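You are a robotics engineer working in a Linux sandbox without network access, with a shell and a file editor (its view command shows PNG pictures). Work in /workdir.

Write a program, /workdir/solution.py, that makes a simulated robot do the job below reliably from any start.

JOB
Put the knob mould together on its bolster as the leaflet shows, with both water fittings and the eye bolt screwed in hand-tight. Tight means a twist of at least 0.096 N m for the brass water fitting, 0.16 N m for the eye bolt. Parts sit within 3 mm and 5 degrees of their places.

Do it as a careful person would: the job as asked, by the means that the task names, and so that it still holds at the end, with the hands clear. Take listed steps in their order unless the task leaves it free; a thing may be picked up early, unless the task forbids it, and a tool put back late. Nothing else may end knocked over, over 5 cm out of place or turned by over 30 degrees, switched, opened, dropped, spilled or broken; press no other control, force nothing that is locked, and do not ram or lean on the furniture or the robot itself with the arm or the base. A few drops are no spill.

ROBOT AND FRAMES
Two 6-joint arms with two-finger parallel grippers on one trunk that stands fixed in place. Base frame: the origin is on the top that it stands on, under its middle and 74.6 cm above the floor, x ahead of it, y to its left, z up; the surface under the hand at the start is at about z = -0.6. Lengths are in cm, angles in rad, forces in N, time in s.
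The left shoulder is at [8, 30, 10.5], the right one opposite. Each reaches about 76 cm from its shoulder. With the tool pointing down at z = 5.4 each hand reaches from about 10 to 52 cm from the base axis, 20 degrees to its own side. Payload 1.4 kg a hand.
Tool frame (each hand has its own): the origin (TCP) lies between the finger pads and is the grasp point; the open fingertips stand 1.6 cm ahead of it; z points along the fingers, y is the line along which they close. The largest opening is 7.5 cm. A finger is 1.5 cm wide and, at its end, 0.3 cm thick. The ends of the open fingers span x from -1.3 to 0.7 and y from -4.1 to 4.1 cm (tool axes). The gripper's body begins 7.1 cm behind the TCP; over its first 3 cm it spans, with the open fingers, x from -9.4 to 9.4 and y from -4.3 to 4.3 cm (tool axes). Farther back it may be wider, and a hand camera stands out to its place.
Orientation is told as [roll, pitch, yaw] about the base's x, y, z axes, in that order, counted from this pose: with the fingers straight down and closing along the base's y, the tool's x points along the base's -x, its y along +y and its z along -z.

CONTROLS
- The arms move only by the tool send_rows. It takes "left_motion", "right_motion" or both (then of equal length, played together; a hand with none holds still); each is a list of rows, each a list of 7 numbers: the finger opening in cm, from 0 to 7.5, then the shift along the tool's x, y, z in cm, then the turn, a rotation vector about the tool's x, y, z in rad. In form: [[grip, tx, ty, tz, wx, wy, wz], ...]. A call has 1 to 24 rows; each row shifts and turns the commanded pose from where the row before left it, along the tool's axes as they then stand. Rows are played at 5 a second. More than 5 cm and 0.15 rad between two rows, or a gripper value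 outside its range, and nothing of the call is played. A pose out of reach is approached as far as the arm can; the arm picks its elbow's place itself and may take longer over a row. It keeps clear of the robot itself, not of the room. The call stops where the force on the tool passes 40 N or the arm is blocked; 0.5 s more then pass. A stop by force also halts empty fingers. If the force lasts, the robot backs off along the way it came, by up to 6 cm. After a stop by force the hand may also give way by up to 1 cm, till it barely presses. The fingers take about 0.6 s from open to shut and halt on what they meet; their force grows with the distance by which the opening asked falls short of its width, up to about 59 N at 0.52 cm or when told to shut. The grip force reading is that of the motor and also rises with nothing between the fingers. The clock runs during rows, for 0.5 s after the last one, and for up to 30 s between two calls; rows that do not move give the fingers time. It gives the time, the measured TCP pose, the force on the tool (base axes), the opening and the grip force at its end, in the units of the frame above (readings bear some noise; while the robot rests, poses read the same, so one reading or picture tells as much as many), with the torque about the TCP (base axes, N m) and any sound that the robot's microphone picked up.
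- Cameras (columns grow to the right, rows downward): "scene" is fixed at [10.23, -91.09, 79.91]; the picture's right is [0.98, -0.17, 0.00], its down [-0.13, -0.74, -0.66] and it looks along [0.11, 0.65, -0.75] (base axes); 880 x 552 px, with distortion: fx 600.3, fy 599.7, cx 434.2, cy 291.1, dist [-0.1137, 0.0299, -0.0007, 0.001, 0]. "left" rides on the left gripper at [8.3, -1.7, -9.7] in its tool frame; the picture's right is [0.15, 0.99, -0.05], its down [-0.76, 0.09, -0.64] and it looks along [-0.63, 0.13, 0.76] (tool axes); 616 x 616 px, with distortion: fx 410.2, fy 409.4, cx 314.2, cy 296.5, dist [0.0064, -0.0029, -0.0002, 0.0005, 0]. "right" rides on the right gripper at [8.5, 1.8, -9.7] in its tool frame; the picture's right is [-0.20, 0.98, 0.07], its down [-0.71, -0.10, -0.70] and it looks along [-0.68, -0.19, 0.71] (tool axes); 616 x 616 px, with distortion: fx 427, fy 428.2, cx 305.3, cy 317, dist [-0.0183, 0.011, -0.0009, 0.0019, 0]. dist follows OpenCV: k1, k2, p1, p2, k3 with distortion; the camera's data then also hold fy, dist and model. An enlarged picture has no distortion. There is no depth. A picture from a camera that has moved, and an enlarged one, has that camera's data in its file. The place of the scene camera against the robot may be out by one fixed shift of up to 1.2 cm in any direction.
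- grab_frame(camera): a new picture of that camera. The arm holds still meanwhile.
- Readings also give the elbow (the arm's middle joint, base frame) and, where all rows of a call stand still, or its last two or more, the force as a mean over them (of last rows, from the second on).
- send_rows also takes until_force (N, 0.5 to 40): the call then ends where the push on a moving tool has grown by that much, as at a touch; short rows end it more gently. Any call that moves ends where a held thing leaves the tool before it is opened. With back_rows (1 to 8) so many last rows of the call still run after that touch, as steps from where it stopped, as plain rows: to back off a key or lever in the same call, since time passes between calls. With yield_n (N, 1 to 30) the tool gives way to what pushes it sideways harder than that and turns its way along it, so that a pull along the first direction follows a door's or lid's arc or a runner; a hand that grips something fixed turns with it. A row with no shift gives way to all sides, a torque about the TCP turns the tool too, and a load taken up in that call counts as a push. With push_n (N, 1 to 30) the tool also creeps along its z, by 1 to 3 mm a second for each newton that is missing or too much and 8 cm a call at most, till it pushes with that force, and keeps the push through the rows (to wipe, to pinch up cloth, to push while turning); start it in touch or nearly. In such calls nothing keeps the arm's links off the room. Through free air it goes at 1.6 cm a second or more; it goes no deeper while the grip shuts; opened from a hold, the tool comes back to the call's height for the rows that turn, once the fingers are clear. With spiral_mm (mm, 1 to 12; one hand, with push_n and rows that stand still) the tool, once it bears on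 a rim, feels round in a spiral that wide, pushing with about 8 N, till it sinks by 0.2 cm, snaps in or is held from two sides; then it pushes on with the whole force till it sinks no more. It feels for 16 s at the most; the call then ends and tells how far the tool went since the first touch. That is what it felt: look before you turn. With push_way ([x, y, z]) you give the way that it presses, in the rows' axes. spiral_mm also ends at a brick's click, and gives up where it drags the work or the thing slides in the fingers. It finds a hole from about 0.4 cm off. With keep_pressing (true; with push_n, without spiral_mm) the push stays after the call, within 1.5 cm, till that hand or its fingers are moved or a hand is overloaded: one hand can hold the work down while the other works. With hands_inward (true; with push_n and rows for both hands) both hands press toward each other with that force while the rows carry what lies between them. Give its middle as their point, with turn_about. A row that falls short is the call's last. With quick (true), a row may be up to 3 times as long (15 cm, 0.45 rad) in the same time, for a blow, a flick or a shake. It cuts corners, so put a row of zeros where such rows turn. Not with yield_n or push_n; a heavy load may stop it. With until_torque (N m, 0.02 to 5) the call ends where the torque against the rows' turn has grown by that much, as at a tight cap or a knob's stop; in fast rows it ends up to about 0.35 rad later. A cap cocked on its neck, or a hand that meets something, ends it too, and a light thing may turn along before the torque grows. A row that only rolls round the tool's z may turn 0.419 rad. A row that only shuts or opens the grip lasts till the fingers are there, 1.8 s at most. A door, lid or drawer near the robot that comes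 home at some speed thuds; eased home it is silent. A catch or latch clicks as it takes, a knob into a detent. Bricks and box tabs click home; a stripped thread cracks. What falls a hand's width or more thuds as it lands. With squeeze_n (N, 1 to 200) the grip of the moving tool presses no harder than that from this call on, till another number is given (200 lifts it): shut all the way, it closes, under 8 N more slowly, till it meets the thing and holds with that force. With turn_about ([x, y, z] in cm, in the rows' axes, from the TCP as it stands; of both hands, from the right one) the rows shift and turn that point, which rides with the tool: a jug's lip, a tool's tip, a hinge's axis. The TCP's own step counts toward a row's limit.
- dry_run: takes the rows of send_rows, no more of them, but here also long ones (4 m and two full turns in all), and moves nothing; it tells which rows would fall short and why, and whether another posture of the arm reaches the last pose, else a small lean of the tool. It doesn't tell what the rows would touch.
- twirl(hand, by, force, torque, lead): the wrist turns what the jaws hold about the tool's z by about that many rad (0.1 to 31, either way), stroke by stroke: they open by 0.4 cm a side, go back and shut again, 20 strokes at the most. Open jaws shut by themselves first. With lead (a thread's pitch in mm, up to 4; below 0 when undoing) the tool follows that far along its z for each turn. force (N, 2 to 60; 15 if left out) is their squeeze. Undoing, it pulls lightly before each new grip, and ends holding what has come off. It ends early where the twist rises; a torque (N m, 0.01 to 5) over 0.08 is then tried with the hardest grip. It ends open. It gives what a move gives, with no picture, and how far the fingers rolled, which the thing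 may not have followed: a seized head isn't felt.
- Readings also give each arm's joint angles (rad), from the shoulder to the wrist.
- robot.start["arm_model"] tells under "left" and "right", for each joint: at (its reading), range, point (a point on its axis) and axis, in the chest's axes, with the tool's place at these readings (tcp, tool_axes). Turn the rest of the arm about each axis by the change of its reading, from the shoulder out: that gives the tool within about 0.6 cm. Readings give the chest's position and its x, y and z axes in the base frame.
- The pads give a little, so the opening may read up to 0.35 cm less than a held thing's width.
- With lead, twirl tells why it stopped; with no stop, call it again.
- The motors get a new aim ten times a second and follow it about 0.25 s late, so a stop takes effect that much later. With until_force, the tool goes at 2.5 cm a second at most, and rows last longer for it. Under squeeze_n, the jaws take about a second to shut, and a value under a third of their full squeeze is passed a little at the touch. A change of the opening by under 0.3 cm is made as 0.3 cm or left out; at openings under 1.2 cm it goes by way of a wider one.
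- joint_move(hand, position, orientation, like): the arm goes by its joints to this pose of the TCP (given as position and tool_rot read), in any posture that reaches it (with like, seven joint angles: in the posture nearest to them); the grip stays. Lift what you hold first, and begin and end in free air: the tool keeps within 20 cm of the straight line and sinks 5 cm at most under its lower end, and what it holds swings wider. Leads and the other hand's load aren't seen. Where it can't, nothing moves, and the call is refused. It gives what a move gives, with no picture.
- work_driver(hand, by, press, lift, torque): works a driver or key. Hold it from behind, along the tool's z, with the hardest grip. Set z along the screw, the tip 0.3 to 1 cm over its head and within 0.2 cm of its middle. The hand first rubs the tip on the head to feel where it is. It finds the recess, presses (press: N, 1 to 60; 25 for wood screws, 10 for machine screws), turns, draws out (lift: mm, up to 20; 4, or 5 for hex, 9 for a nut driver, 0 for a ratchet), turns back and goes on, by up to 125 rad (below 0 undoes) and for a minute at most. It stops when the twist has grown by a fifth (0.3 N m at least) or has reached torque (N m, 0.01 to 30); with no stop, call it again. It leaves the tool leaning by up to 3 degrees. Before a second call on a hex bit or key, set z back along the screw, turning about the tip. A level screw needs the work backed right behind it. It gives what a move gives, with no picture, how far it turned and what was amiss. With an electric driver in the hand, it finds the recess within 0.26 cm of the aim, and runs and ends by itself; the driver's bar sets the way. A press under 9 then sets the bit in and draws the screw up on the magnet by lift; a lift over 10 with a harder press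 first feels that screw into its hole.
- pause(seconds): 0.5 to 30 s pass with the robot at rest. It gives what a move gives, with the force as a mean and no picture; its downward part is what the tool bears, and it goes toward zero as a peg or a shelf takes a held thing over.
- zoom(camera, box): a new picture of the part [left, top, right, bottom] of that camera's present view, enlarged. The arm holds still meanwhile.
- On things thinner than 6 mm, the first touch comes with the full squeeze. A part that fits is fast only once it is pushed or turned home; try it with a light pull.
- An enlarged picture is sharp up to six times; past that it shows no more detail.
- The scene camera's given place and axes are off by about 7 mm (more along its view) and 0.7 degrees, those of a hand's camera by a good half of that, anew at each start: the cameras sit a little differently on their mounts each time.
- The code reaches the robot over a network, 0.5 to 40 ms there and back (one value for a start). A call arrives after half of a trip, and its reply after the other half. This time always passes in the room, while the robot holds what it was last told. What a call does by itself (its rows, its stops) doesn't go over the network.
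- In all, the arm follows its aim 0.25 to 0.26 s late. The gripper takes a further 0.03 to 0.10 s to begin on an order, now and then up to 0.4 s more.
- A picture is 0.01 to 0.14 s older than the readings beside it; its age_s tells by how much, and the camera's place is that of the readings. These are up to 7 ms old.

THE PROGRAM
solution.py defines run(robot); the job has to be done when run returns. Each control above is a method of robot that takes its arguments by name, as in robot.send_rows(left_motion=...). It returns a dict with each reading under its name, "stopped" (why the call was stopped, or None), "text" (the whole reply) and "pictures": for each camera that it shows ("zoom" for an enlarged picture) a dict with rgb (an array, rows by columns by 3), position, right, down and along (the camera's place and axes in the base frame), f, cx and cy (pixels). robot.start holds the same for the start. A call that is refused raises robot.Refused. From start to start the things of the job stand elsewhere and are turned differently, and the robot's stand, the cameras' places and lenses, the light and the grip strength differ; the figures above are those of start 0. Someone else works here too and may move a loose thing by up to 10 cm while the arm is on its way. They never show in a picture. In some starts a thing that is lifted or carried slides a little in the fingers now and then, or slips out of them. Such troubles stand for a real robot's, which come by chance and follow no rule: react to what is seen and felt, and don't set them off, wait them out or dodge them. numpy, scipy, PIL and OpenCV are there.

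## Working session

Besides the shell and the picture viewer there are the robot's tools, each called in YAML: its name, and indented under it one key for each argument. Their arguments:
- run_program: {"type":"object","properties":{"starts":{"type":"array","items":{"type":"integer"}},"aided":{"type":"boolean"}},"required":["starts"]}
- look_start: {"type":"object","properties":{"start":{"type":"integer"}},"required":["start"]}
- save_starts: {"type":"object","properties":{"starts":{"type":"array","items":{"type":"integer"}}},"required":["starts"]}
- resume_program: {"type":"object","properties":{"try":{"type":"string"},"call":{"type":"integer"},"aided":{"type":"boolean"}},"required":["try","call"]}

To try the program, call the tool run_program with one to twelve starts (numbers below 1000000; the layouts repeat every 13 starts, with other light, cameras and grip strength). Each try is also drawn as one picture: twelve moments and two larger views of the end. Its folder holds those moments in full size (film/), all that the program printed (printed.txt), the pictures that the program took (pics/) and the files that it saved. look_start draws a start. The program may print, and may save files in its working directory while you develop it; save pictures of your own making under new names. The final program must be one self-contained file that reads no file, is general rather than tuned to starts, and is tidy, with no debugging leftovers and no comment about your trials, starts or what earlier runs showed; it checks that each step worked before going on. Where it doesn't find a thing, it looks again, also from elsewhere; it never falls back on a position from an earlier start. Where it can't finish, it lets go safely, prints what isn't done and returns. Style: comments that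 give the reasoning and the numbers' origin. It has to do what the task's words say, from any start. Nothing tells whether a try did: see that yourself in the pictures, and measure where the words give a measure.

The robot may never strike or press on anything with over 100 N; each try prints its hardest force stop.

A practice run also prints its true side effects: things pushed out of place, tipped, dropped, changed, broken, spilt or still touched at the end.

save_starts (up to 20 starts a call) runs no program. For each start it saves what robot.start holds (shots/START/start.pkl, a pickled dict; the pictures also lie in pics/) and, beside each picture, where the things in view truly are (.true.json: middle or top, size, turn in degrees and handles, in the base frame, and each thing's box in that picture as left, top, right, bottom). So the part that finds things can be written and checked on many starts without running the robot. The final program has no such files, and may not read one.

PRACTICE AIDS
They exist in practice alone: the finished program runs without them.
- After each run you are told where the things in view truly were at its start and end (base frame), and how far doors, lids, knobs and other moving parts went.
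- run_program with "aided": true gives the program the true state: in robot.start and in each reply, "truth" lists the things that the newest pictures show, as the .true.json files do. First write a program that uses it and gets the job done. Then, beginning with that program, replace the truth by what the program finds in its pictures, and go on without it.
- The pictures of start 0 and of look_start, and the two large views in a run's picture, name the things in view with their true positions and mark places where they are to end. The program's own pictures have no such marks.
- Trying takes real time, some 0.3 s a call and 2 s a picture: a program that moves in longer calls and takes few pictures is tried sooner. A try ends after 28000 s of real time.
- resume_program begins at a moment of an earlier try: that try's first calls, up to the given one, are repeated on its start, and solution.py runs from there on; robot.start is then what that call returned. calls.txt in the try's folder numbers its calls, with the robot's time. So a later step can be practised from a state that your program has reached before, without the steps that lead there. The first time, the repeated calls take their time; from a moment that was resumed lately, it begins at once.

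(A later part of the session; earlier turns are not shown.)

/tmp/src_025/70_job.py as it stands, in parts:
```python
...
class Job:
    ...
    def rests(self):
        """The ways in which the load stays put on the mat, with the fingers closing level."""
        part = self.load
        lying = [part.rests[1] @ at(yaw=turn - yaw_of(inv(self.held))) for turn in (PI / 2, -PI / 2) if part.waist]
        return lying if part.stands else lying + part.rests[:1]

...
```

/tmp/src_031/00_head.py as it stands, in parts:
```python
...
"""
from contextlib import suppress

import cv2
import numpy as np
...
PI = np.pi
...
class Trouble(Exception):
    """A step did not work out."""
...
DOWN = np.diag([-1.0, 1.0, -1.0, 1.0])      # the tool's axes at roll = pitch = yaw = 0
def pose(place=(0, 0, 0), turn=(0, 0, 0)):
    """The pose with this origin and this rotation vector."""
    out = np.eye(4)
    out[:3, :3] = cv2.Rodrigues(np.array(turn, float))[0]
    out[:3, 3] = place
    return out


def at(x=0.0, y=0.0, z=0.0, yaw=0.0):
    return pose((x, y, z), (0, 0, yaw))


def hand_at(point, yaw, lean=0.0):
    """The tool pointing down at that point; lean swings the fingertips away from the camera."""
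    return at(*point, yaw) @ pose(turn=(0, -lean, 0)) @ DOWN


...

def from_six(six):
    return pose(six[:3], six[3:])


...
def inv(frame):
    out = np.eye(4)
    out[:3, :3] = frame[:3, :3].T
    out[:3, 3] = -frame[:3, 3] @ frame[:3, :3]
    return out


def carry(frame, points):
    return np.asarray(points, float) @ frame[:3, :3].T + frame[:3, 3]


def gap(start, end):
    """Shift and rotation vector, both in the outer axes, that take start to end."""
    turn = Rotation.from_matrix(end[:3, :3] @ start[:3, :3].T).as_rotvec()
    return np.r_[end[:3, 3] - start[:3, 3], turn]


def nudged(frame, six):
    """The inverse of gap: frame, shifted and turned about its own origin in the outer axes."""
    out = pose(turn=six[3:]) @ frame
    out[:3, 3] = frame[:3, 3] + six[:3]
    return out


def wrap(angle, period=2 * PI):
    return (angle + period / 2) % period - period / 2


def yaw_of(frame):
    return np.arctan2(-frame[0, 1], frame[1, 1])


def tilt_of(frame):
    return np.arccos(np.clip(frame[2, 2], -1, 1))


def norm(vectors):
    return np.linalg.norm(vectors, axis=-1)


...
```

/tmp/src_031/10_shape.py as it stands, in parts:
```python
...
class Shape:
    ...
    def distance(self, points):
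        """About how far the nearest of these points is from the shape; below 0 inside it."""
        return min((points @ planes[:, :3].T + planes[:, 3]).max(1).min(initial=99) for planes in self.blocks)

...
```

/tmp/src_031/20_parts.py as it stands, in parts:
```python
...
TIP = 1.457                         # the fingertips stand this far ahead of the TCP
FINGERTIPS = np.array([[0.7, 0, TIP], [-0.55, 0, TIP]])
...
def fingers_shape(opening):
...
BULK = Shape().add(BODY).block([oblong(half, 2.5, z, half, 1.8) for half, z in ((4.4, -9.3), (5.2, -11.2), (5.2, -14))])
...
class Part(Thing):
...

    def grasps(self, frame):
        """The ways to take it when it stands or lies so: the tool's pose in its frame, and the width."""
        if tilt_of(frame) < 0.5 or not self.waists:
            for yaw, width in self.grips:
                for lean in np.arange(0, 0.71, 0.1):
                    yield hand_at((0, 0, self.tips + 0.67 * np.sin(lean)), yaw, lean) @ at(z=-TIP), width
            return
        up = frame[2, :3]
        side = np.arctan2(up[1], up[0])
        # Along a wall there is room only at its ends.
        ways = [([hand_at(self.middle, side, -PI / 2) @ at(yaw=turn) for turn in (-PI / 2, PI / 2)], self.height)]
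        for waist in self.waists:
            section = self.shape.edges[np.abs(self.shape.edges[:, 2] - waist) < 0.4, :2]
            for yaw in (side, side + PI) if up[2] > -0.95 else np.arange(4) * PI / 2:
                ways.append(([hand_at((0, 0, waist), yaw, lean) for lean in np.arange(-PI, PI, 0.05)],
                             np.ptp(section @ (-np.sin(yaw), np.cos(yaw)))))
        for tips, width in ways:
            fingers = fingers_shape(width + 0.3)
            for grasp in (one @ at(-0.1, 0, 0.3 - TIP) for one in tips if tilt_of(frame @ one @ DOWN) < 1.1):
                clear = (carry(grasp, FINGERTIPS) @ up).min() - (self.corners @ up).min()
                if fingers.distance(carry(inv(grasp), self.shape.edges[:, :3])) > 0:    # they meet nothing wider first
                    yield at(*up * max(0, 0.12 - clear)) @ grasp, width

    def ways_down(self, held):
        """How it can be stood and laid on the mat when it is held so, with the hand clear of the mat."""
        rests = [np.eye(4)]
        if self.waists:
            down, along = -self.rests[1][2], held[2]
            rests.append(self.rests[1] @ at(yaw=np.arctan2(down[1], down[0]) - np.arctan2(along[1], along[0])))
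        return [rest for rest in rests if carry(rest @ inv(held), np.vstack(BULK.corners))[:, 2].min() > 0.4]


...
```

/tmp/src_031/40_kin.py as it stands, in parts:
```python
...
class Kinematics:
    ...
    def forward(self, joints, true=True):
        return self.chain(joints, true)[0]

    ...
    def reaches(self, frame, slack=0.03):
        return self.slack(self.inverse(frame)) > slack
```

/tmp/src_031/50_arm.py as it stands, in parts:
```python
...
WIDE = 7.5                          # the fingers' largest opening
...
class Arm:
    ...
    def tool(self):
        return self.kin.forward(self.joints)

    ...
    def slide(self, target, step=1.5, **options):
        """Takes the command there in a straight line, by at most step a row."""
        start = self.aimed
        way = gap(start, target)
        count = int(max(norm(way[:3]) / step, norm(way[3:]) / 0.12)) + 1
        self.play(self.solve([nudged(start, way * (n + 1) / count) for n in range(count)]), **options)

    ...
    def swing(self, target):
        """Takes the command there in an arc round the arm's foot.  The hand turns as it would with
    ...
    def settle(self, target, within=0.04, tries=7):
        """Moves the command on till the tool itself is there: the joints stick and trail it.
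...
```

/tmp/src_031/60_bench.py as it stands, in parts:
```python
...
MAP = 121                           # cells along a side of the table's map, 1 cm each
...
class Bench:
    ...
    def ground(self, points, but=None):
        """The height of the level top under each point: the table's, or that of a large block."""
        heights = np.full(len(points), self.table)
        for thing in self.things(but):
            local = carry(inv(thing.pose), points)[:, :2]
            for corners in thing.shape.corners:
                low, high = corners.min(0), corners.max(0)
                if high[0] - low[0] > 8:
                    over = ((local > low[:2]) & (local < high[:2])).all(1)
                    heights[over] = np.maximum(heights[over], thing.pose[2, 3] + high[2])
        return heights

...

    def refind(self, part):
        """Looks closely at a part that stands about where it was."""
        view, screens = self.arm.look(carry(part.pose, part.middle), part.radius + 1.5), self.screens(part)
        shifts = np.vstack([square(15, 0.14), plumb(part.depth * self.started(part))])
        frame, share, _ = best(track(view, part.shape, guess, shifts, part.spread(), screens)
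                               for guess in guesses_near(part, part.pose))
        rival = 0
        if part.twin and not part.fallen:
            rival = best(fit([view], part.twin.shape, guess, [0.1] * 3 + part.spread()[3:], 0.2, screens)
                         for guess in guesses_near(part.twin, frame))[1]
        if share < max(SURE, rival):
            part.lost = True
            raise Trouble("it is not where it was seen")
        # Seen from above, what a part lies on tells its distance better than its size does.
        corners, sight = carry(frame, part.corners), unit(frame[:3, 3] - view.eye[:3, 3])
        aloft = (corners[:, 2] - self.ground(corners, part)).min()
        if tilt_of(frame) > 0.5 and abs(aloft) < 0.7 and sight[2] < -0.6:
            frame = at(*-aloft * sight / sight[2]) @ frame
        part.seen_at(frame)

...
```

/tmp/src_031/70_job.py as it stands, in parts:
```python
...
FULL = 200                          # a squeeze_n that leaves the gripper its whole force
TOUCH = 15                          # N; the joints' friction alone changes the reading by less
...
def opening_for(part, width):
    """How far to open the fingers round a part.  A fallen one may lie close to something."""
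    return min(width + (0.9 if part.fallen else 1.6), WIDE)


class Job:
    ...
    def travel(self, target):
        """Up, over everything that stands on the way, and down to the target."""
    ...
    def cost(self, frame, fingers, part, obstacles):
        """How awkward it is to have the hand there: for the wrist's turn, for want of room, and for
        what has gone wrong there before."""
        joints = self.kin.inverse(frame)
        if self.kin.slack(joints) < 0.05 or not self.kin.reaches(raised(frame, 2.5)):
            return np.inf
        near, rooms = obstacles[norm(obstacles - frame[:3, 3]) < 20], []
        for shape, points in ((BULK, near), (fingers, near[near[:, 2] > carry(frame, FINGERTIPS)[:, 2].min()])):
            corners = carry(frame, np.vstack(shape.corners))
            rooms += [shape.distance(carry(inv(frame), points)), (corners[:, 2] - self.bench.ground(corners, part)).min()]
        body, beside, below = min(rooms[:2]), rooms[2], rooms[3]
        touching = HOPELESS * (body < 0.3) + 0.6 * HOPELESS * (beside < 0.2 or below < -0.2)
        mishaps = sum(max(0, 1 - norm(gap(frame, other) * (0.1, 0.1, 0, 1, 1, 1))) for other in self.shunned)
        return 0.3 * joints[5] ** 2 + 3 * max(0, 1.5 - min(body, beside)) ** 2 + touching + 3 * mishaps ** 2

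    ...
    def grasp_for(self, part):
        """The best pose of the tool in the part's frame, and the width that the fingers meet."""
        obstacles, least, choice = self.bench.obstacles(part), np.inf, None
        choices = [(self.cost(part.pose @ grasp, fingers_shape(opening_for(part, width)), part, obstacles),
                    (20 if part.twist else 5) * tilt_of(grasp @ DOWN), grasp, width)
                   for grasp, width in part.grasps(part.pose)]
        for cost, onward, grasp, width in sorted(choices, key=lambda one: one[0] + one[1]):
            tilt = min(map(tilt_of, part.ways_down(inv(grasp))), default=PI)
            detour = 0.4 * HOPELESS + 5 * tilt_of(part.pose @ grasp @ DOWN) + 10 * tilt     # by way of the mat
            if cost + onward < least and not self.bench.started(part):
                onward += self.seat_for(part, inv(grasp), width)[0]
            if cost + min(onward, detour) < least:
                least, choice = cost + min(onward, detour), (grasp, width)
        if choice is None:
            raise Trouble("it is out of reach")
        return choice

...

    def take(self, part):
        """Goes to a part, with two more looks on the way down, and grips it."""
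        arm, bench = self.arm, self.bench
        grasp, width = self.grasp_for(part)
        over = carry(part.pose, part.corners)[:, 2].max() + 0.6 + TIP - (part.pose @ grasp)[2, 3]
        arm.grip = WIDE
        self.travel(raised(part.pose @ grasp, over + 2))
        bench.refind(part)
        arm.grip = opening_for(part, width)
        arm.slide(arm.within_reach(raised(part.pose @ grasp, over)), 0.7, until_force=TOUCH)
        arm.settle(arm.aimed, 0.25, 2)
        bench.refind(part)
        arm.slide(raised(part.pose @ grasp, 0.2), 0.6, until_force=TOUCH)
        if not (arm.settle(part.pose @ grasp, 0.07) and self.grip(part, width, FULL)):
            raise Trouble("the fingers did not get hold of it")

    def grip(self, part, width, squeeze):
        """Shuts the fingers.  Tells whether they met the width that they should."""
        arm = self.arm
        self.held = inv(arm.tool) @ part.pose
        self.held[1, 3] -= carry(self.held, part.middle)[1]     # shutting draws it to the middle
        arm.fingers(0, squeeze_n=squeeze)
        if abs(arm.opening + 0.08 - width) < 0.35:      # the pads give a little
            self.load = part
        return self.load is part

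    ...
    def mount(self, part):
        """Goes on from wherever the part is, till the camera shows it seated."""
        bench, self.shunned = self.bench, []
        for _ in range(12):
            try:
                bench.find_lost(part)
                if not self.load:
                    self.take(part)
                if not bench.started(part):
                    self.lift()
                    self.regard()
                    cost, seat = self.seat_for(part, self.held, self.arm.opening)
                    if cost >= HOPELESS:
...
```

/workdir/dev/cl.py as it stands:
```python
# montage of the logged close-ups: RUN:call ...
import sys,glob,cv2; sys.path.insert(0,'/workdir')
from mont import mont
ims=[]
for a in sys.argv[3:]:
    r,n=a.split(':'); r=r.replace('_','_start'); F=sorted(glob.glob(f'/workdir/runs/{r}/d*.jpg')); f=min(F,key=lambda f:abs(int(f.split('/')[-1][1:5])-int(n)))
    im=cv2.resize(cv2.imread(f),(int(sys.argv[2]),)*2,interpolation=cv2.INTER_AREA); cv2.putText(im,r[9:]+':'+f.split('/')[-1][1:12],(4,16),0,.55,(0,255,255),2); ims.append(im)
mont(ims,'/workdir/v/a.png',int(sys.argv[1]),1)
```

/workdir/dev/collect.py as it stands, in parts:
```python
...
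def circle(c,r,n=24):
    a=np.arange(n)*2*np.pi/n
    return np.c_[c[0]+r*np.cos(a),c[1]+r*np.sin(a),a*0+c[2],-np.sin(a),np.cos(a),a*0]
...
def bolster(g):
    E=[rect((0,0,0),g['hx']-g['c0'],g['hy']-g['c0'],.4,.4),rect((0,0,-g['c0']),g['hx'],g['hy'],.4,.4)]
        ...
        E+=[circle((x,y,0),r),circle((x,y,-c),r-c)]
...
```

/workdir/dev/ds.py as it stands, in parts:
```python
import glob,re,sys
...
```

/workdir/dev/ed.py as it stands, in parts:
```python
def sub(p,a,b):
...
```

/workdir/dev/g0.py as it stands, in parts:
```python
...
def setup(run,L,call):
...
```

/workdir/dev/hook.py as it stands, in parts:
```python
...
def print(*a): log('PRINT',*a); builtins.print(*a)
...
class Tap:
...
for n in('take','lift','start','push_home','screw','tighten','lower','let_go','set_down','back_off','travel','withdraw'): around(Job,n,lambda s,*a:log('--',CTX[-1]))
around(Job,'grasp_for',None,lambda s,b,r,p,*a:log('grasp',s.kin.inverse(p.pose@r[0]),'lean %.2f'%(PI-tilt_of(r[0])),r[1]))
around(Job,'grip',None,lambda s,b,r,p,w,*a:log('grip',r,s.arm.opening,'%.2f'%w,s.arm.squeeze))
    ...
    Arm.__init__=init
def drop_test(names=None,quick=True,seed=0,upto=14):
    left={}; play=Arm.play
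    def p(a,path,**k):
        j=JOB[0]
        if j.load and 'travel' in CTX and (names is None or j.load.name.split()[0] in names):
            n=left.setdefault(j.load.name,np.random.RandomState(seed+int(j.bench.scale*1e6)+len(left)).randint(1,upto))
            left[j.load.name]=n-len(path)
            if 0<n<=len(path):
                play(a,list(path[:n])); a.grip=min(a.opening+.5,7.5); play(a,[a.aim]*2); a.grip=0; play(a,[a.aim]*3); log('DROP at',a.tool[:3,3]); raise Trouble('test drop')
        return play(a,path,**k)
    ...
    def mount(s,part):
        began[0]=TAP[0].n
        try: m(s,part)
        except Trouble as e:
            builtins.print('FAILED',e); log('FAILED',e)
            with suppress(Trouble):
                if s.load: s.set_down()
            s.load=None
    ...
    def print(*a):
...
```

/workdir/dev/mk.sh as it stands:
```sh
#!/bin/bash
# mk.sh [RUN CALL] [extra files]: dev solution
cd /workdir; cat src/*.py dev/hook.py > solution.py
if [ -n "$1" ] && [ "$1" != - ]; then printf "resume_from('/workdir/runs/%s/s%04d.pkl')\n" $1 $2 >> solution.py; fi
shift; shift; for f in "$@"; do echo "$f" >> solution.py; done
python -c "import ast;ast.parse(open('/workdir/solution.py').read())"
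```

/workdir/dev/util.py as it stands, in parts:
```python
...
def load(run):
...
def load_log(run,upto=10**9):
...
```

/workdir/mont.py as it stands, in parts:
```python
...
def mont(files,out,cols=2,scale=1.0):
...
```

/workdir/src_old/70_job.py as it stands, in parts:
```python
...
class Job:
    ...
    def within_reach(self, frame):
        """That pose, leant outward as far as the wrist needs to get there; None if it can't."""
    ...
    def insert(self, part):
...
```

```bash
cd /workdir; cat dev/ed.py; python - <<'E'
import sys; sys.path.insert(0,'dev')
from ed import *
s=open('src/20_parts.py').read()
a=s.index("        up = frame[2, :3]\n"); b=s.index("    def ways_down")
s=s[:a]+'''        up = frame[2, :3]
        side = np.arctan2(up[1], up[0])
        ways = [([hand_at(self.middle, side, -PI / 2) @ at(yaw=turn) @ pose(turn=(0, roll, 0))      # by its ends
                  for turn in (-PI / 2, PI / 2) for roll in rolls], self.height, 0)]
        for waist, yaw, roll in product(self.waists, (side, side + PI) if up[2] > -0.95 else np.arange(4) * PI / 2, rolls):
            section = carry(at(yaw=-yaw - roll), self.shape.edges[np.abs(self.shape.edges[:, 2] - waist) < 0.4, :3])
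            if roll == 0 or np.ptp(section[:, 0]) > 2 * norm(section[:, :2]).max() - 0.3:
                # Along a wall, a rolled hand gets one fingertip behind a round part and wedges it out.
                ways.append(([hand_at((0, 0, waist), yaw + roll, lean) for lean in np.arange(-PI, PI, 0.05)],
                             np.ptp(section[:, 1]), 2 * roll * np.array([-np.sin(side), np.cos(side), 0])))
        for tips, width, aside in ways:
            fingers = fingers_shape(width + 0.3)
            for grasp in (one @ at(-0.1, 0, 0.3 - TIP) for one in tips if tilt_of(frame @ one @ DOWN) < 1.1):
                clear = (carry(grasp, FINGERTIPS) @ up).min() - (self.corners @ up).min()
                if fingers.distance(carry(inv(grasp), self.shape.edges[:, :3])) > 0:    # they meet nothing wider first
                    yield at(*aside + up * max(0, 0.12 - clear)) @ grasp, width

'''+s[b:]
s=s.replace("def grasps(self, frame):","def grasps(self, frame, rolls=(0,)):")
open('src/20_parts.py','w').write(s)
sub('00_head.py',"from contextlib import suppress\n","from contextlib import suppress\nfrom itertools import product\n")
sub('00_head.py',"def from_six(six):",'''def backed(tool, height):
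    """The tool so much higher, in the plane between its fingers."""
    up = (0, 0, 1) - tool[2, 1] * tool[:3, 1]
    return at(*height * up / up[2]) @ tool


def from_six(six):''')
sub('60_bench.py',"over = ((local > low[:2]) & (local < high[:2])).all(1)","over = ((local > low[:2] + 0.4) & (local < high[:2] - 0.4)).all(1)     # surely within its rim")
sub('60_bench.py',"    def refind(self, part):",'''    def in_sight(self, part, tool):
        """Whether the camera gets a clear view of a part's upper side, with the hand there."""
        spot = np.r_[carry(part.pose, part.middle)[:2], carry(part.pose, part.corners)[:, 2].max() - 0.6]
        sight, points = (tool @ self.arm.mount)[:3, 3] - spot, self.obstacles(part) - spot
        beside = points - np.outer(np.clip(points[:, :2] @ sight[:2] / (sight[:2] @ sight[:2]), 0, 1), sight)
        return not ((norm(beside[:, :2]) < 0.7) & (beside[:, 2] > 0)).any()

    def refind(self, part):''')
s=open('src/70_job.py').read()
a=s.index("    def take(self, part):"); b=s.index("    def grip(self, part")
s=s[:a]+'''    def lookout(self, part, tool):
        """A pose from which a part is in sight, with room for the wide open fingers.  It is that
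        one if it will do, else one higher up or turned round."""
        wide, obstacles = fingers_shape(WIDE), self.bench.obstacles(part)
        for turn, height in product(sorted(np.arange(-2, 2.1, 0.5), key=abs), np.arange(0, 5.1, 0.5)):
            frame = nudged(backed(tool, height), (0, 0, 0, 0, 0, turn))
            room = min(shape.distance(carry(inv(frame), obstacles)) for shape in (wide, BULK))
            if room > 0.5 and self.bench.in_sight(part, frame) and (turn == 0 or self.kin.reaches(frame)):
                return frame
        return tool

    def take(self, part):
        """Goes to a part, with two more looks on the way down, and grips it."""
        arm, bench = self.arm, self.bench
        grasp, width = self.grasp_for(part)

        def above(height):
            return arm.within_reach(backed(part.pose @ grasp, height))

        over = carry(part.pose, part.corners)[:, 2].max() + 0.6 + TIP - (part.pose @ grasp)[2, 3]
        arm.grip = WIDE
        self.travel(self.lookout(part, above(over + 2)))
        self.bound_for = part.pose @ grasp
        bench.refind(part)
        arm.grip = opening_for(part, width)
        arm.swing(above(gap(part.pose @ grasp, arm.aimed)[2]))
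        arm.slide(above(over), 0.7, until_force=TOUCH)
        if bench.in_sight(part, arm.aimed):
            arm.settle(arm.aimed, 0.25, 2)
            bench.refind(part)
        arm.slide(above(0.2), 0.6, until_force=TOUCH)
        if not (arm.settle(part.pose @ grasp, 0.07) and self.grip(part, width, FULL)):
            raise Trouble("the fingers did not get hold of it")

'''+s[b:]
open('src/70_job.py','w').write(s)
sub('70_job.py','''                    (20 if part.twist else 5) * tilt_of(grasp @ DOWN), grasp, width)
                   for grasp, width in part.grasps(part.pose)]''','''                    (20 if part.twist else 5) * tilt_of(grasp @ DOWN), grasp, width)
                   for grasp, width in part.grasps(part.pose, rolls=(0, -0.35, 0.35))]''')
sub('70_job.py',"        return 0.3 * joints[5] ** 2 + 3 * max(0, 1.5 - min(body, beside)) ** 2 + touching + 3 * mishaps ** 2",
"        turned = 0.3 * joints[5] ** 2 + 25 * frame[2, 1] ** 2\n        return turned + 3 * max(0, 1.5 - min(body, beside)) ** 2 + touching + 3 * mishaps ** 3")
sub('70_job.py',"        for _ in range(12):\n","        for _ in range(16):\n")
E
cat dev/g0.py
```

```text
def sub(p,a,b):
    p='/workdir/src/'+p if '/' not in p else p
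    s=open(p).read(); assert s.count(a)==1,(p,a,s.count(a)); open(p,'w').write(s.replace(a,b))
def between(p,a,b,new):
    p='/workdir/src/'+p; s=open(p).read(); i=s.index(a); j=s.index(b,i); open(p,'w').write(s[:i]+new+s[j:])
from lib import *
class Fake:
    def __init__(s,st): s.start=st
def dec(d): return dict(d,pictures={c:dict(p,rgb=cv2.imdecode(p['rgb'],1)) for c,p in d['pictures'].items()})
def setup(run,L,call):
    d=pickle.load(open(f'/workdir/runs/{run}/s%04d.pkl'%call,'rb'))
    a=Arm(Fake(dec(L[0]))); b=Bench(a)
    a.kin.errors=d['errors']; a.mount=d['mount']; b.scale=d['scale']; b.table=d['table']; b.cells[:,2]=b.table
    b.mould=Thing('bolster',bolster_shape(),b.scale,360); b.mould.pose=b.bolster=b.mould.home=d['mould'][0]; b.mould.shape.__dict__.update(d['mould'][1]); b.mat,b.covered,b.strangers=d['mat'],d['covered'],d['strangers']
    b.parts,b.holders=make_kit(b.scale)
    for p,q in zip(b.parts,d['parts']): p.pose,p.done=q
    for h,q in zip(b.holders,d['holders']): h.pose=q
    for t in b.parts+b.holders+[b.mould]: t.lost=False
    return b
def view_at(b,L,n):
    a=b.arm; k=n
    while 'right_position' not in L[k]: k-=1
    a.note(L[k]); a.robot.grab_frame=lambda **kw:dec(L[n]); return a.look()
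def views(b,L,a,e): return [view_at(b,L,n) for n in range(a,e+1) if L[n]['call']=='grab_frame']
```

```bash
cd /workdir; python - <<'E'
import sys; sys.path.insert(0,'dev')
from ed import *
sub('20_parts.py',"if roll == 0 or np.ptp(section[:, 0]) > 2 * norm(section[:, :2]).max() - 0.3:","if roll == 0 or (abs(up[2]) < 0.6 and np.ptp(section[:, 0]) > 2 * norm(section[:, :2]).max() - 0.3):")
E
cat > dev/p2.py <<'E'
from g0 import *
import time
run=sys.argv[1]; L=load_log(run,1); rs=np.random.RandomState(1); N=int(sys.argv[2])
for i,f in enumerate(sorted(glob.glob(f'/workdir/runs/{run}/s[0-9]*.pkl'))):
    if sys.argv[3:] and str(i) not in sys.argv[3:]: continue
    b=setup(run,L,int(f[-8:-4])); j=Job.__new__(Job); j.arm=b.arm; j.kin=b.kin; j.bench=b; j.shunned=[]; p=b.parts[i]; t0=time.time(); out=[]
    for k in range(N if p.waists else 1):
        o=''
        if k:
            while True:
                q=rs.randint(4); W=at(*b.bolster[:2,3],b.table,yaw_of(b.bolster)+q*PI/2)@at((9,7)[q%2]*b.scale,rs.uniform(-5,5))
                ang=PI/2+rs.choice([0,0,.2,.5,1.2])*rs.choice([-1,1])+PI*rs.randint(2); T=at(yaw=ang)@p.rests[1]; g_=rs.choice([0,.3,.8])
                p.pose=W@at(g_-carry(T,p.corners)[:,0].min())@T; p.fallen=True
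                if all(h.shape.distance(carry(inv(h.pose)@p.pose,p.corners))>1 for h in b.holders): break
            o='side%d gap%.1f ang%.1f: '%(q,g_,wrap(ang-PI/2,PI))
        g,w=j.grasp_for(p); F=p.pose@g
        over=carry(p.pose,p.corners)[:,2].max()+.6+TIP-F[2,3]; A=b.arm.within_reach(backed(F,over+2)); K=j.lookout(p,A)
        out.append(o+'w%.1f lean%.2f roll%.2f cost%.0f see%d look%.1f/%.1f'%(w,F[2,0],F[2,1],j.cost(F,fingers_shape(opening_for(p,w)),p,b.obstacles(p)),b.in_sight(p,backed(F,over)),*gap(A,K)[[2,5]]))
    print(p.name[:8],'%.0fs'%(time.time()-t0),'\n    '.join(out),flush=True)
E
cd dev; timeout 560 python p2.py 031_start36 7
```

```text
IN water 8s w1.7 lean0.00 roll0.00 cost0 see1 look0.0/0.0
    side1 gap0.3 ang0.0: w1.9 lean-0.08 roll0.34 cost65 see1 look0.0/0.0
    side3 gap0.3 ang0.0: w1.0 lean0.33 roll-0.34 cost6 see1 look0.0/0.0
    side2 gap0.3 ang-1.2: w1.0 lean-0.14 roll-0.00 cost1 see1 look0.0/0.0
    side2 gap0.8 ang0.0: w3.5 lean0.00 roll0.00 cost3 see1 look0.0/0.0
    side2 gap0.0 ang0.0: w3.5 lean0.00 roll0.00 cost4 see0 look3.5/-0.5
    side0 gap0.8 ang0.2: w1.9 lean-0.48 roll0.34 cost63 see1 look0.0/0.0
OUT wate 10s w1.7 lean0.00 roll0.00 cost0 see1 look0.0/0.0
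    side3 gap0.0 ang0.0: w1.0 lean0.01 roll-0.34 cost4 see1 look0.0/0.0
    side1 gap0.0 ang0.2: w2.0 lean-0.59 roll0.00 cost67 see1 look0.0/0.0
    side1 gap0.8 ang0.2: w1.9 lean-0.12 roll0.34 cost67 see1 look0.0/0.0
    side1 gap0.3 ang1.2: w1.0 lean-0.33 roll-0.00 cost2 see0 look0.5/0.0
    side3 gap0.3 ang0.0: w1.0 lean-0.47 roll-0.34 cost5 see1 look0.0/0.0
    side3 gap0.0 ang-0.2: w1.0 lean-0.51 roll-0.34 cost4 see1 look0.0/0.0
eye bolt 2s w0.8 lean0.00 roll0.00 cost0 see1 look0.0/0.0
    side0 gap0.0 ang0.5: w3.6 lean0.05 roll0.00 cost69 see1 look0.5/0.0
    side3 gap0.3 ang-1.2: w3.6 lean-0.48 roll0.00 cost0 see1 look0.0/0.0
    side2 gap0.0 ang0.0: w5.4 lean0.00 roll0.17 cost1 see1 look0.0/0.0
    side2 gap0.8 ang0.0: w5.4 lean0.00 roll0.17 cost3 see1 look0.0/0.0
    side1 gap0.0 ang0.2: w5.4 lean-0.34 roll0.17 cost68 see0 look3.5/0.0
    side2 gap0.8 ang0.0: w5.4 lean-0.00 roll-0.17 cost3 see1 look0.0/0.0
round co 5s w2.6 lean-0.30 roll0.00 cost0 see1 look0.0/0.0
    side0 gap0.3 ang0.0: w2.6 lean-0.69 roll0.34 cost5 see1 look0.0/0.0
    side1 gap0.0 ang0.0: w2.6 lean-0.77 roll0.00 cost67 see0 look3.0/0.0
    side3 gap0.3 ang1.2: w3.1 lean0.36 roll0.00 cost1 see1 look0.0/0.0
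    side3 gap0.3 ang0.0: w3.9 lean-0.34 roll0.00 cost4 see1 look0.0/0.0
    side1 gap0.8 ang1.2: w3.1 lean-0.23 roll0.00 cost74 see1 look0.0/0.0
    side2 gap0.0 ang-0.5: w3.9 lean-0.00 roll0.00 cost4 see1 look0.0/0.0
oblong c 5s w2.7 lean-0.10 roll0.00 cost0 see1 look0.0/0.0
    side1 gap0.0 ang0.0: w2.3 lean0.50 roll-0.34 cost180 see0 look0.5/0.0
    side1 gap0.8 ang1.2: w1.5 lean-0.70 roll0.00 cost169 see0 look2.0/0.0
    side3 gap0.3 ang0.2: w2.3 lean-0.08 roll0.34 cost7 see1 look0.0/0.0
    side3 gap0.0 ang-0.5: w1.5 lean0.06 roll-0.00 cost3 see1 look1.5/0.0
    side2 gap0.8 ang0.0: w3.9 lean-0.00 roll0.00 cost0 see1 look0.0/0.0
    side2 gap0.0 ang-0.2: w3.9 lean0.34 roll0.00 cost1 see1 look0.0/0.0
thick pi 14s w1.6 lean0.00 roll0.00 cost0 see1 look0.0/0.0
    side1 gap0.0 ang0.0: w1.6 lean0.02 roll0.00 cost65 see1 look0.0/0.0
    side1 gap0.0 ang0.0: w1.6 lean-0.63 roll0.00 cost65 see0 look0.0/0.0
    side3 gap0.0 ang1.2: w1.6 lean0.02 roll0.00 cost1 see1 look0.0/0.0
    side1 gap0.8 ang0.2: w6.5 lean-0.00 roll0.00 cost114 see0 look4.0/0.0
    side1 gap0.0 ang-0.5: w6.5 lean-0.34 roll0.00 cost70 see0 look5.0/0.0
    side3 gap0.3 ang-0.5: w1.6 lean0.17 roll0.00 cost4 see1 look2.0/0.0
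thin pil 13s w1.3 lean0.00 roll0.00 cost0 see1 look0.0/0.0
    side2 gap0.3 ang-0.2: w5.8 lean0.34 roll0.00 cost2 see1 look0.0/0.0
    side3 gap0.3 ang0.5: w1.3 lean0.07 roll-0.34 cost4 see1 look0.0/0.0
    side2 gap0.3 ang-0.2: w5.8 lean0.34 roll0.00 cost3 see1 look0.0/0.0
    side2 gap0.0 ang0.0: w5.8 lean0.34 roll0.00 cost1 see0 look2.0/-0.5
    side1 gap0.8 ang-1.2: w1.3 lean-0.42 roll-0.00 cost70 see0 look2.0/0.0
    side3 gap0.8 ang0.0: w1.3 lean-0.03 roll-0.34 cost3 see1 look0.0/0.0
cavity p 0s w5.6 lean0.00 roll0.00 cost0 see1 look0.0/0.0
sprue bu 13s w2.9 lean0.00 roll0.00 cost0 see1 look0.0/0.0
    side1 gap0.0 ang0.0: w2.9 lean0.54 roll-0.34 cost194 see0 look3.5/0.5
    side2 gap0.0 ang0.0: w2.9 lean-0.03 roll-0.34 cost8 see1 look0.0/0.0
    side3 gap0.8 ang-0.2: w2.9 lean-0.66 roll-0.34 cost4 see1 look0.0/0.0
    side3 gap0.8 ang-0.2: w1.0 lean0.07 roll0.00 cost2 see1 look0.0/0.0
    side3 gap0.8 ang0.0: w2.9 lean-0.63 roll-0.34 cost5 see1 look0.0/0.0
    side3 gap0.0 ang0.0: w1.0 lean0.02 roll-0.34 cost3 see1 look0.0/0.0
locating 0s w5.3 lean0.00 roll0.00 cost1 see1 look0.0/0.0
```

```bash
cd /workdir/dev; cat > m1.py <<'E'
from g0 import *
sys.path.insert(0,'/workdir'); from mont import mont
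ims=[]
for run in sys.argv[1:]:
    run=run.replace('_','_start'); L=load_log(run,1); f=sorted(glob.glob(f'/workdir/runs/{run}/s[0-9]*.pkl'))[0]; b=setup(run,L,int(f[-8:-4]))
    im=np.zeros((MAP,MAP,3),np.uint8); im[b.mat.reshape(MAP,MAP)]=(0,120,0); im[b.covered.reshape(MAP,MAP)]=(130,130,130); im=cv2.resize(im,None,fx=5,fy=5,interpolation=0)
    for P,c in((b.obstacles(),(255,255,0)),(b.strangers,(0,0,255))):
        for q in (P[:,:2]-b.cells[0,:2]+.5)*5: cv2.circle(im,(int(q[1]),int(q[0])),1,c,-1)
    ims.append(np.ascontiguousarray(im[:250:-1,::-1]))
mont(ims,'/workdir/v/a.png',2,1)
E
python m1.py 031_36 031_32 031_34 031_38
```

```text
(no output)
```

View /workdir/v/a.png

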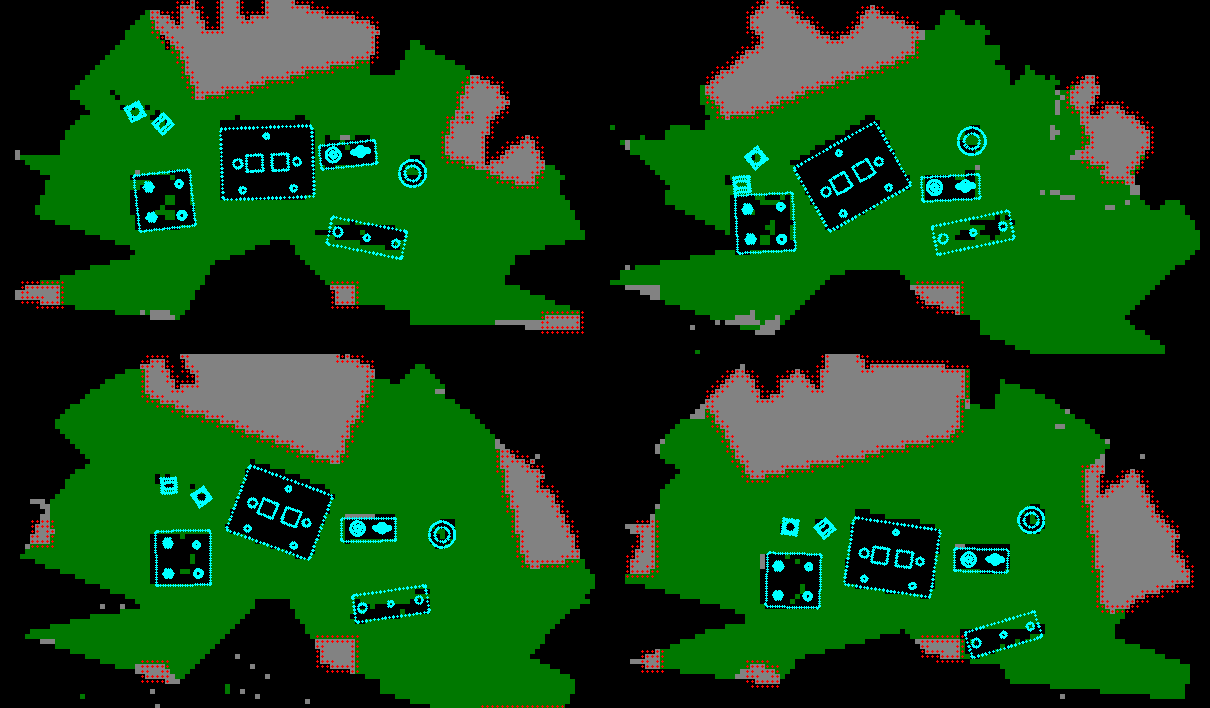

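```bash
cd /workdir; python - <<'E'
import sys; sys.path.insert(0,'dev')
from ed import *
sub('dev/hook.py',"def drop_test(names=None,quick=True,seed=0,upto=14):","def drop_test(names=None,quick=True,seed=0,upto=14,near=0,only=False):")
sub('dev/hook.py',"            left[j.load.name]=n-len(path)\n","""            if near and n>0:
                P=carry(inv(j.bench.bolster),[a.kin.forward(q)[:3,3] for q in path]); d=(np.abs(P[:,:2])-np.array([9,7])*j.bench.scale).max(1)
                n=int(np.argmax(d<near))+1 if (d<near).any() else 99
            left[j.load.name]=n-len(path)
""")
sub('dev/hook.py',"        began[0]=TAP[0].n\n","        began[0]=TAP[0].n\n        if only and part.name.split()[0] not in names: return\n")
sub('dev/hook.py',"'lean %.2f'%(PI-tilt_of(r[0])),r[1]))","'lean %.2f'%(PI-tilt_of(r[0])),'w %.2f'%r[1],(p.pose@r[0])[2,:2],'cost %.0f'%s.cost(p.pose@r[0],fingers_shape(opening_for(p,r[1])),p,s.bench.obstacles(p))))")
E
rm -rf /tmp/src_032; cp -r src /tmp/src_032; dev/mk.sh - - "drop_test(['IN','OUT','eye','round','thin'],near=3.5,only=True)"
```

```text
(no output)
```

run_program:
  starts: [26,27,30,32,36]
  aided: true

```text
start 26: the program ran to its end; ended at 1045 s after 529 calls; force stops 0; side effects: none; picture: runs/032_start26/film.png
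truly, at the start (base frame, cm): thick guide pillar middle [24.6, -10.4, 2.8], turned -93.0 degrees; thin guide pillar middle [18.7, -10.0, 2.5], turned -93.0 degrees; round knob core middle [33.1, -11.0, 1.2], turned -67.0 degrees; oblong cap core middle [32.7, -5.7, 1.2], turned -13.0 degrees; cavity plate middle [14.7, -46.6, 0.8], turned -108.0 degrees; sprue bush middle [25.4, -42.3, 1.9], turned -93.0 degrees; locating ring middle [27.5, -60.2, 0.0], turned -118.0 degrees; brass water fitting middle [24.9, -4.5, 1.7], turned -93.0 degrees; brass water fitting middle [19.1, -4.2, 1.7], turned -93.0 degrees; eye bolt middle [25.1, -47.8, 3.8], turned -93.0 degrees; crate middle [39.3, 27.3, 2.7], turned -4.0 degrees; leaflet middle [52.1, -35.6, 11.8], turned -72.0 degrees; mould bolster middle [25.6, -28.5, 1.1], turned -92.0 degrees; crate middle [69.4, 20.1, 5.8], turned -91.0 degrees
truly, at the end (base frame, cm): thick guide pillar middle [24.6, -10.4, 2.8], turned -93.0 degrees; thin guide pillar middle [25.4, -34.2, 3.4], turned 180.0 degrees; round knob core middle [25.8, -26.1, 2.5], turned -92.0 degrees; cavity plate middle [14.7, -46.6, 0.8], turned -108.0 degrees; sprue bush middle [25.4, -42.3, 1.9], turned -93.0 degrees; locating ring middle [27.5, -60.2, 0.0], turned -118.0 degrees; brass water fitting middle [20.4, -33.2, 4.0], turned 156.0 degrees; brass water fitting middle [20.8, -23.5, 4.0], turned -172.0 degrees; eye bolt middle [30.7, -28.7, 5.1], turned -113.0 degrees; crate middle [39.3, 27.3, 2.7], turned -4.0 degrees; mould bolster middle [25.6, -28.5, 1.1], turned -92.0 degrees; leaflet middle [52.1, -35.6, 11.8], turned -72.0 degrees; crate middle [69.4, 20.1, 5.8], turned -91.0 degrees

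start 27: the program ran to its end; ended at 1318 s after 763 calls; force stops 0; side effects: none; picture: runs/032_start27/film.png
truly, at the start (base frame, cm): thick guide pillar middle [25.8, -5.3, 2.9], turned -89.0 degrees; thin guide pillar middle [19.4, -5.4, 2.5], turned -89.0 degrees; round knob core middle [38.3, -2.0, 1.2], turned -85.0 degrees; oblong cap core middle [32.3, 0.2, 1.2], turned -36.0 degrees; cavity plate middle [19.6, -45.5, 0.7], turned -83.0 degrees; sprue bush middle [28.5, -36.6, 1.9], turned -89.0 degrees; locating ring middle [29.4, -50.0, -0.1], turned -76.0 degrees; brass water fitting middle [25.7, 1.1, 1.7], turned -89.0 degrees; brass water fitting middle [19.4, 1.0, 1.7], turned -89.0 degrees; eye bolt middle [28.6, -42.6, 4.0], turned -89.0 degrees; crate middle [37.2, 32.1, 2.7], turned -7.0 degrees; crate middle [34.4, -74.8, 2.7], turned -11.0 degrees; crate middle [65.4, 29.8, 5.2], turned -100.0 degrees; mould bolster middle [27.3, -21.1, 1.0], turned -89.0 degrees
truly, at the end (base frame, cm): thick guide pillar middle [25.9, -5.3, 2.9], turned -78.0 degrees; thin guide pillar middle [27.4, -27.3, 3.6], turned 82.0 degrees; round knob core middle [27.3, -18.4, 2.6], turned -89.0 degrees; oblong cap core middle [32.3, 0.2, 1.2], turned -36.0 degrees; cavity plate middle [19.6, -45.5, 0.7], turned -83.0 degrees; sprue bush middle [28.5, -36.6, 1.9], turned -89.0 degrees; locating ring middle [29.4, -50.0, -0.1], turned -76.0 degrees; brass water fitting middle [21.8, -26.5, 4.2], turned 43.0 degrees; brass water fitting middle [23.4, -9.8, 0.1], turned -108.0 degrees; eye bolt middle [32.9, -21.0, 5.3], turned -97.0 degrees; crate middle [37.2, 32.1, 2.7], turned -7.0 degrees; mould bolster middle [27.3,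 -21.1, 1.0], turned -89.0 degrees; crate middle [65.4, 29.8, 5.2], turned -100.0 degrees; leaflet middle [56.6, -29.1, 12.7], turned -88.0 degrees
FAILED the IN water fitting could not be seated

start 30: the program ran to its end; ended at 1310 s after 856 calls; force stops 0; side effects: none; picture: runs/032_start30/film.png
truly, at the start (base frame, cm): thick guide pillar middle [26.3, -7.4, 3.5], turned -88.0 degrees; thin guide pillar middle [19.9, -7.5, 3.1], turned -88.0 degrees; round knob core middle [40.9, 0.3, 1.8], turned -53.0 degrees; oblong cap core middle [33.9, -2.9, 1.8], turned 11.0 degrees; cavity plate middle [17.4, -50.9, 1.3], turned -88.0 degrees; sprue bush middle [29.6, -38.6, 2.5], turned -88.0 degrees; locating ring middle [37.4, -53.0, 0.5], turned -107.0 degrees; brass water fitting middle [26.1, -1.0, 2.3], turned -88.0 degrees; brass water fitting middle [19.7, -1.2, 2.3], turned -88.0 degrees; eye bolt middle [29.8, -44.6, 4.6], turned -88.0 degrees; crate middle [37.5, 32.5, 3.5], turned 4.0 degrees; leaflet middle [52.4, -27.5, 12.7], turned -93.0 degrees; mould bolster middle [28.1, -23.1, 1.7], turned -88.0 degrees; crate middle [66.5, 25.2, 5.6], turned -80.0 degrees; crate middle [39.1, -72.1, 3.5], turned 179.0 degrees
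truly, at the end (base frame, cm): thick guide pillar middle [26.3, -7.4, 3.5], turned -77.0 degrees; thin guide pillar middle [28.3, -29.3, 4.2], turned 100.0 degrees; round knob core middle [28.0, -20.5, 3.2], turned -88.0 degrees; oblong cap core middle [33.9, -2.9, 1.8], turned 11.0 degrees; cavity plate middle [17.4, -50.9, 1.3], turned -88.0 degrees; sprue bush middle [29.6, -38.6, 2.5], turned -88.0 degrees; locating ring middle [37.4, -53.0, 0.5], turned -107.0 degrees; brass water fitting middle [22.8, -28.6, 4.7], turned 2.0 degrees; brass water fitting middle [25.3, -11.1, 0.7], turned -70.0 degrees; eye bolt middle [33.6, -23.0, 5.8], turned -104.0 degrees; crate middle [37.5, 32.5, 3.5], turned 4.0 degrees; mould bolster middle [28.1, -23.1, 1.7], turned -88.0 degrees; leaflet middle [52.4, -27.5, 12.7], turned -93.0 degrees; crate middle [66.5, 25.2, 5.6], turned -80.0 degrees
FAILED the IN water fitting could not be seated

start 32: the program ran to its end; ended at 1242 s after 721 calls; force stops 0; side effects: none; picture: runs/032_start32/film.png
truly, at the start (base frame, cm): thick guide pillar middle [19.3, -4.7, 3.2], turned -87.0 degrees; thin guide pillar middle [25.6, -4.4, 2.8], turned -87.0 degrees; round knob core middle [35.2, 0.4, 1.5], turned -141.0 degrees; oblong cap core middle [29.9, 3.3, 1.5], turned 5.0 degrees; cavity plate middle [20.3, -43.6, 1.0], turned -78.0 degrees; sprue bush middle [29.4, -35.8, 2.2], turned -87.0 degrees; locating ring middle [38.5, -42.5, 0.2], turned -73.0 degrees; brass water fitting middle [25.3, 1.8, 2.1], turned -87.0 degrees; brass water fitting middle [19.0, 1.5, 2.1], turned -87.0 degrees; eye bolt middle [29.7, -41.6, 4.3], turned -87.0 degrees; crate middle [35.1, 34.2, 3.0], turned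 4.0 degrees; mould bolster middle [31.6, -18.9, 1.4], turned -60.0 degrees; crate middle [64.5, 31.5, 6.0], turned -89.0 degrees; leaflet middle [57.5, -9.9, 12.4], turned -70.0 degrees; crate middle [39.6, -67.6, 3.0], turned -12.0 degrees
truly, at the end (base frame, cm): thick guide pillar middle [19.3, -4.7, 3.2], turned -87.0 degrees; thin guide pillar middle [34.6, -24.2, 3.9], turned 168.0 degrees; round knob core middle [30.3, -16.7, 2.9], turned 120.0 degrees; oblong cap core middle [29.9, 3.3, 1.5], turned 5.0 degrees; cavity plate middle [20.3, -43.6, 1.0], turned -78.0 degrees; sprue bush middle [29.4, -35.8, 2.2], turned -87.0 degrees; locating ring middle [38.5, -42.5, 0.2], turned -73.0 degrees; brass water fitting middle [29.5, -26.1, 4.4], turned 7.0 degrees; brass water fitting middle [24.3, -17.1, 4.4], turned 97.0 degrees; eye bolt middle [36.3, -16.2, 5.6], turned -94.0 degrees; crate middle [35.1, 34.2, 3.0], turned 4.0 degrees; mould bolster middle [31.6, -18.9, 1.4], turned -60.0 degrees; crate middle [64.5, 31.5, 6.0], turned -89.0 degrees; leaflet middle [57.5, -9.9, 12.4], turned -70.0 degrees

start 36: the program ran to its end; ended at 976 s after 595 calls; force stops 0; side effects: none; picture: runs/032_start36/film.png
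truly, at the start (base frame, cm): thick guide pillar middle [24.1, -5.4, 3.5], turned -84.0 degrees; thin guide pillar middle [30.2, -4.7, 3.1], turned -84.0 degrees; round knob core middle [44.5, 4.1, 1.8], turned -64.0 degrees; oblong cap core middle [42.4, -1.6, 1.8], turned 43.0 degrees; cavity plate middle [19.5, -42.7, 1.3], turned -101.0 degrees; sprue bush middle [35.9, -35.9, 2.5], turned -84.0 degrees; locating ring middle [32.3, -51.6, 0.6], turned -92.0 degrees; brass water fitting middle [29.5, 1.3, 2.3], turned -84.0 degrees; brass water fitting middle [23.5, 0.7, 2.3], turned -84.0 degrees; eye bolt middle [36.5, -41.6, 4.5], turned -84.0 degrees; crate middle [37.4, 36.7, 3.6], turned 3.0 degrees; crate middle [67.5, 29.1, 5.9], turned -84.0 degrees; crate middle [46.4, -71.5, 3.6], turned -22.0 degrees; mould bolster middle [34.5, -22.5, 1.7], turned -88.0 degrees
truly, at the end (base frame, cm): thick guide pillar middle [24.1, -5.4, 3.5], turned -84.0 degrees; thin guide pillar middle [34.7, -28.4, 4.1], turned -156.0 degrees; round knob core middle [34.4, -20.0, 3.2], turned -88.0 degrees; oblong cap core middle [42.4, -1.6, 1.8], turned 43.0 degrees; cavity plate middle [19.5, -42.7, 1.3], turned -101.0 degrees; sprue bush middle [35.9, -35.9, 2.5], turned -84.0 degrees; locating ring middle [32.3, -51.6, 0.6], turned -92.0 degrees; brass water fitting middle [29.4, -27.8, 4.8], turned 74.0 degrees; brass water fitting middle [29.0, -17.7, 4.7], turned -146.0 degrees; eye bolt middle [39.8, -22.3, 5.7], turned -99.0 degrees; crate middle [37.4, 36.7, 3.6], turned 3.0 degrees; mould bolster middle [34.5, -22.5, 1.7], turned -88.0 degrees; crate middle [67.5, 29.1, 5.9], turned -84.0 degrees; leaflet middle [59.9, -25.6, 12.3], turned -77.0 degrees
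```

```bash
cd /workdir; python dev/ds.py 032; for s in 27 30; do echo "## $s"; awk '/===== OUT/{exit} /DROP/{f=1} f' runs/032_start$s/dev.txt | grep -E "grasp|grip|PRINT|refind|cands" | grep -v '!!' | cut -c1-140 | head -24; done
```

```text
032_start26 IN:D OUT:D eye:D round:D thin:D
032_start27 IN:Dhffffhfhfhfhfff:FAIL@35-273 OUT:D_ eye:D round:D thin:D
032_start30 IN:Dhhhhhhhhhhhhfhh:FAIL@35-363 OUT:D_rr eye:D round:D thin:Drr
032_start32 IN:D OUT:D_S_ eye:D round:D__S thin:D
032_start36 IN:D OUT:D eye:D_ round:D thin:D
## 27
  59 PRINT The IN water fitting: test drop.
  80 cands [(22.6, -10.2, 0.4, 89)] 4 
  86 cands [(22.7, -10.3, 0.4, 90)] 1 {(25.2, 0.7, 1.8, 0), (22.9, -10.2, 0.2, 90)}
  86 grasp [ 0.927  0.214  2.038  0.874  1.544 -0.365] lean 1.57 w 3.64 [0.    0.005] cost 68
  90 refind None [-0.005  0.117 -0.229  0.003 -0.011 -0.005] share 0.52/140
  93 refind None [-0.016 -0.002 -0.013 -0.008 -0.012 -0.006] share 0.55/116
 101 PRINT The IN water fitting: the fingers did not get hold of it.
 104 grasp [ 0.622 -0.174  2.494  0.467  1.409  0.952] lean 1.66 w 1.97 [-0.101  0.343] cost 66
 108 refind None [ 0.083  0.112  0.     0.005 -0.002 -0.003] share 0.47/205
 110 PRINT The IN water fitting: stopped in row 6 (right hand): the force on the tool changed by as much as was asked; the commanded pose no
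 113 grasp [0.638 0.683 1.567 1.386 1.45  0.98 ] lean 1.16 w 1.01 [ 0.359 -0.343] cost 74
 118 refind None [-0.24  -0.329 -0.022 -0.015 -0.021  0.026] share 0.47/196
 120 PRINT The IN water fitting: stopped in row 7 (right hand): the force on the tool changed by as much as was asked; the commanded pose no
 122 grasp [ 0.747 -0.318  2.611  0.333  1.671  1.042] lean 1.91 w 1.01 [-0.351  0.343] cost 68
 127 refind None [ 0.229  0.32   0.02   0.014  0.019 -0.024] share 0.44/201
 129 PRINT The IN water fitting: stopped in row 4 (right hand): the force on the tool changed by as much as was asked; the commanded pose no
 132 grasp [0.639 0.682 1.568 1.385 1.451 0.98 ] lean 1.16 w 1.01 [ 0.358 -0.343] cost 78
 137 refind None [-0.249 -0.305 -0.014 -0.014 -0.013  0.024] share 0.46/195
 139 PRINT The IN water fitting: stopped in row 7 (right hand): the force on the tool changed by as much as was asked; the commanded pose no
 141 grasp [ 0.854 -0.104  2.379  0.522  1.419 -0.429] lean 1.57 w 3.64 [-0.343 -0.037] cost 72
 146 refind None [ 0.234  0.302 -0.006  0.009 -0.006 -0.04 ] share 0.43/149
 156 PRINT The IN water fitting: the fingers did not get hold of it.
 159 grasp [0.639 0.663 1.588 1.37  1.457 1.002] lean 1.16 w 1.01 [ 0.339 -0.343] cost 101
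 164 refind None [-0.186 -0.31  -0.005 -0.01  -0.004  0.043] share 0.44/195
## 30
  56 PRINT The IN water fitting: test drop.
  77 cands [(25.4, -11.8, 1.1, 89)] 4 
  83 cands [(25.5, -11.8, 1.0, 90)] 1 {(26.2, -1.4, 2.3, 0), (25.5, -11.7, 0.7, 90)}
  83 grasp [0.578 0.059 2.19  0.901 1.536 1.652] lean 1.57 w 3.61 [0.    0.007] cost 69
  87 refind None [-0.012  0.134 -0.296  0.008 -0.004  0.009] share 0.40/129
  92 refind None [ 0.036 -0.118  0.004 -0.007  0.004 -0.006] share 0.41/136
 100 PRINT The IN water fitting: the fingers did not get hold of it.
 103 grasp [ 0.75  -0.018  2.276  0.56   1.621  0.239] lean 1.91 w 1.00 [-0.339 -0.   ] cost 70
 107 refind None [-0.018  0.174 -0.017  0.007 -0.016  0.002] share 0.40/193
 110 refind None [ 0.073 -0.039  0.006  0.002  0.005 -0.005] share 0.42/180
 118 PRINT The IN water fitting: the fingers did not get hold of it.
 121 grasp [0.582 0.056 2.205 0.874 1.537 1.656] lean 1.57 w 3.61 [0.    0.021] cost 73
 125 refind None [-0.063 -0.059  0.016 -0.002  0.015  0.002] share 0.38/134
 130 refind None [ 0.    -0.077 -0.004 -0.004 -0.004 -0.001] share 0.40/136
 138 PRINT The IN water fitting: the fingers did not get hold of it.
 141 grasp [ 0.922 -0.49   2.859 -0.064  1.869  0.286] lean 2.46 w 2.08 [-0.781  0.   ] cost 69
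 146 refind None [-0.04   0.079  0.02   0.003 -0.002 -0.004] share 0.46/99
 156 PRINT The IN water fitting: the fingers did not get hold of it.
 159 grasp [ 0.677  0.042  2.2    0.828  1.192 -1.374] lean 1.57 w 3.61 [-0.343 -0.012] cost 73
 164 refind None [-0.08   0.158 -0.025  0.006 -0.003 -0.012] share 0.62/110
 174 PRINT The IN water fitting: the fingers did not get hold of it.
 177 grasp [ 0.503  0.422  1.831  1.048  1.19  -0.037] lean 1.41 w 1.00 [0.135 0.343] cost 75
 181 refind None [-0.08  -0.018  0.002 -0.009  0.002  0.008] share 0.43/202
 186 refind None [-0.096 -0.028  0.001 -0.001  0.001  0.005] share 0.43/196
```

```bash
cd /workdir; python dev/cl.py 4 380 032_27:93 032_27:108 032_27:118 032_27:146 032_30:92 032_30:110 032_30:146 032_30:186
```

```text
(no output)
```

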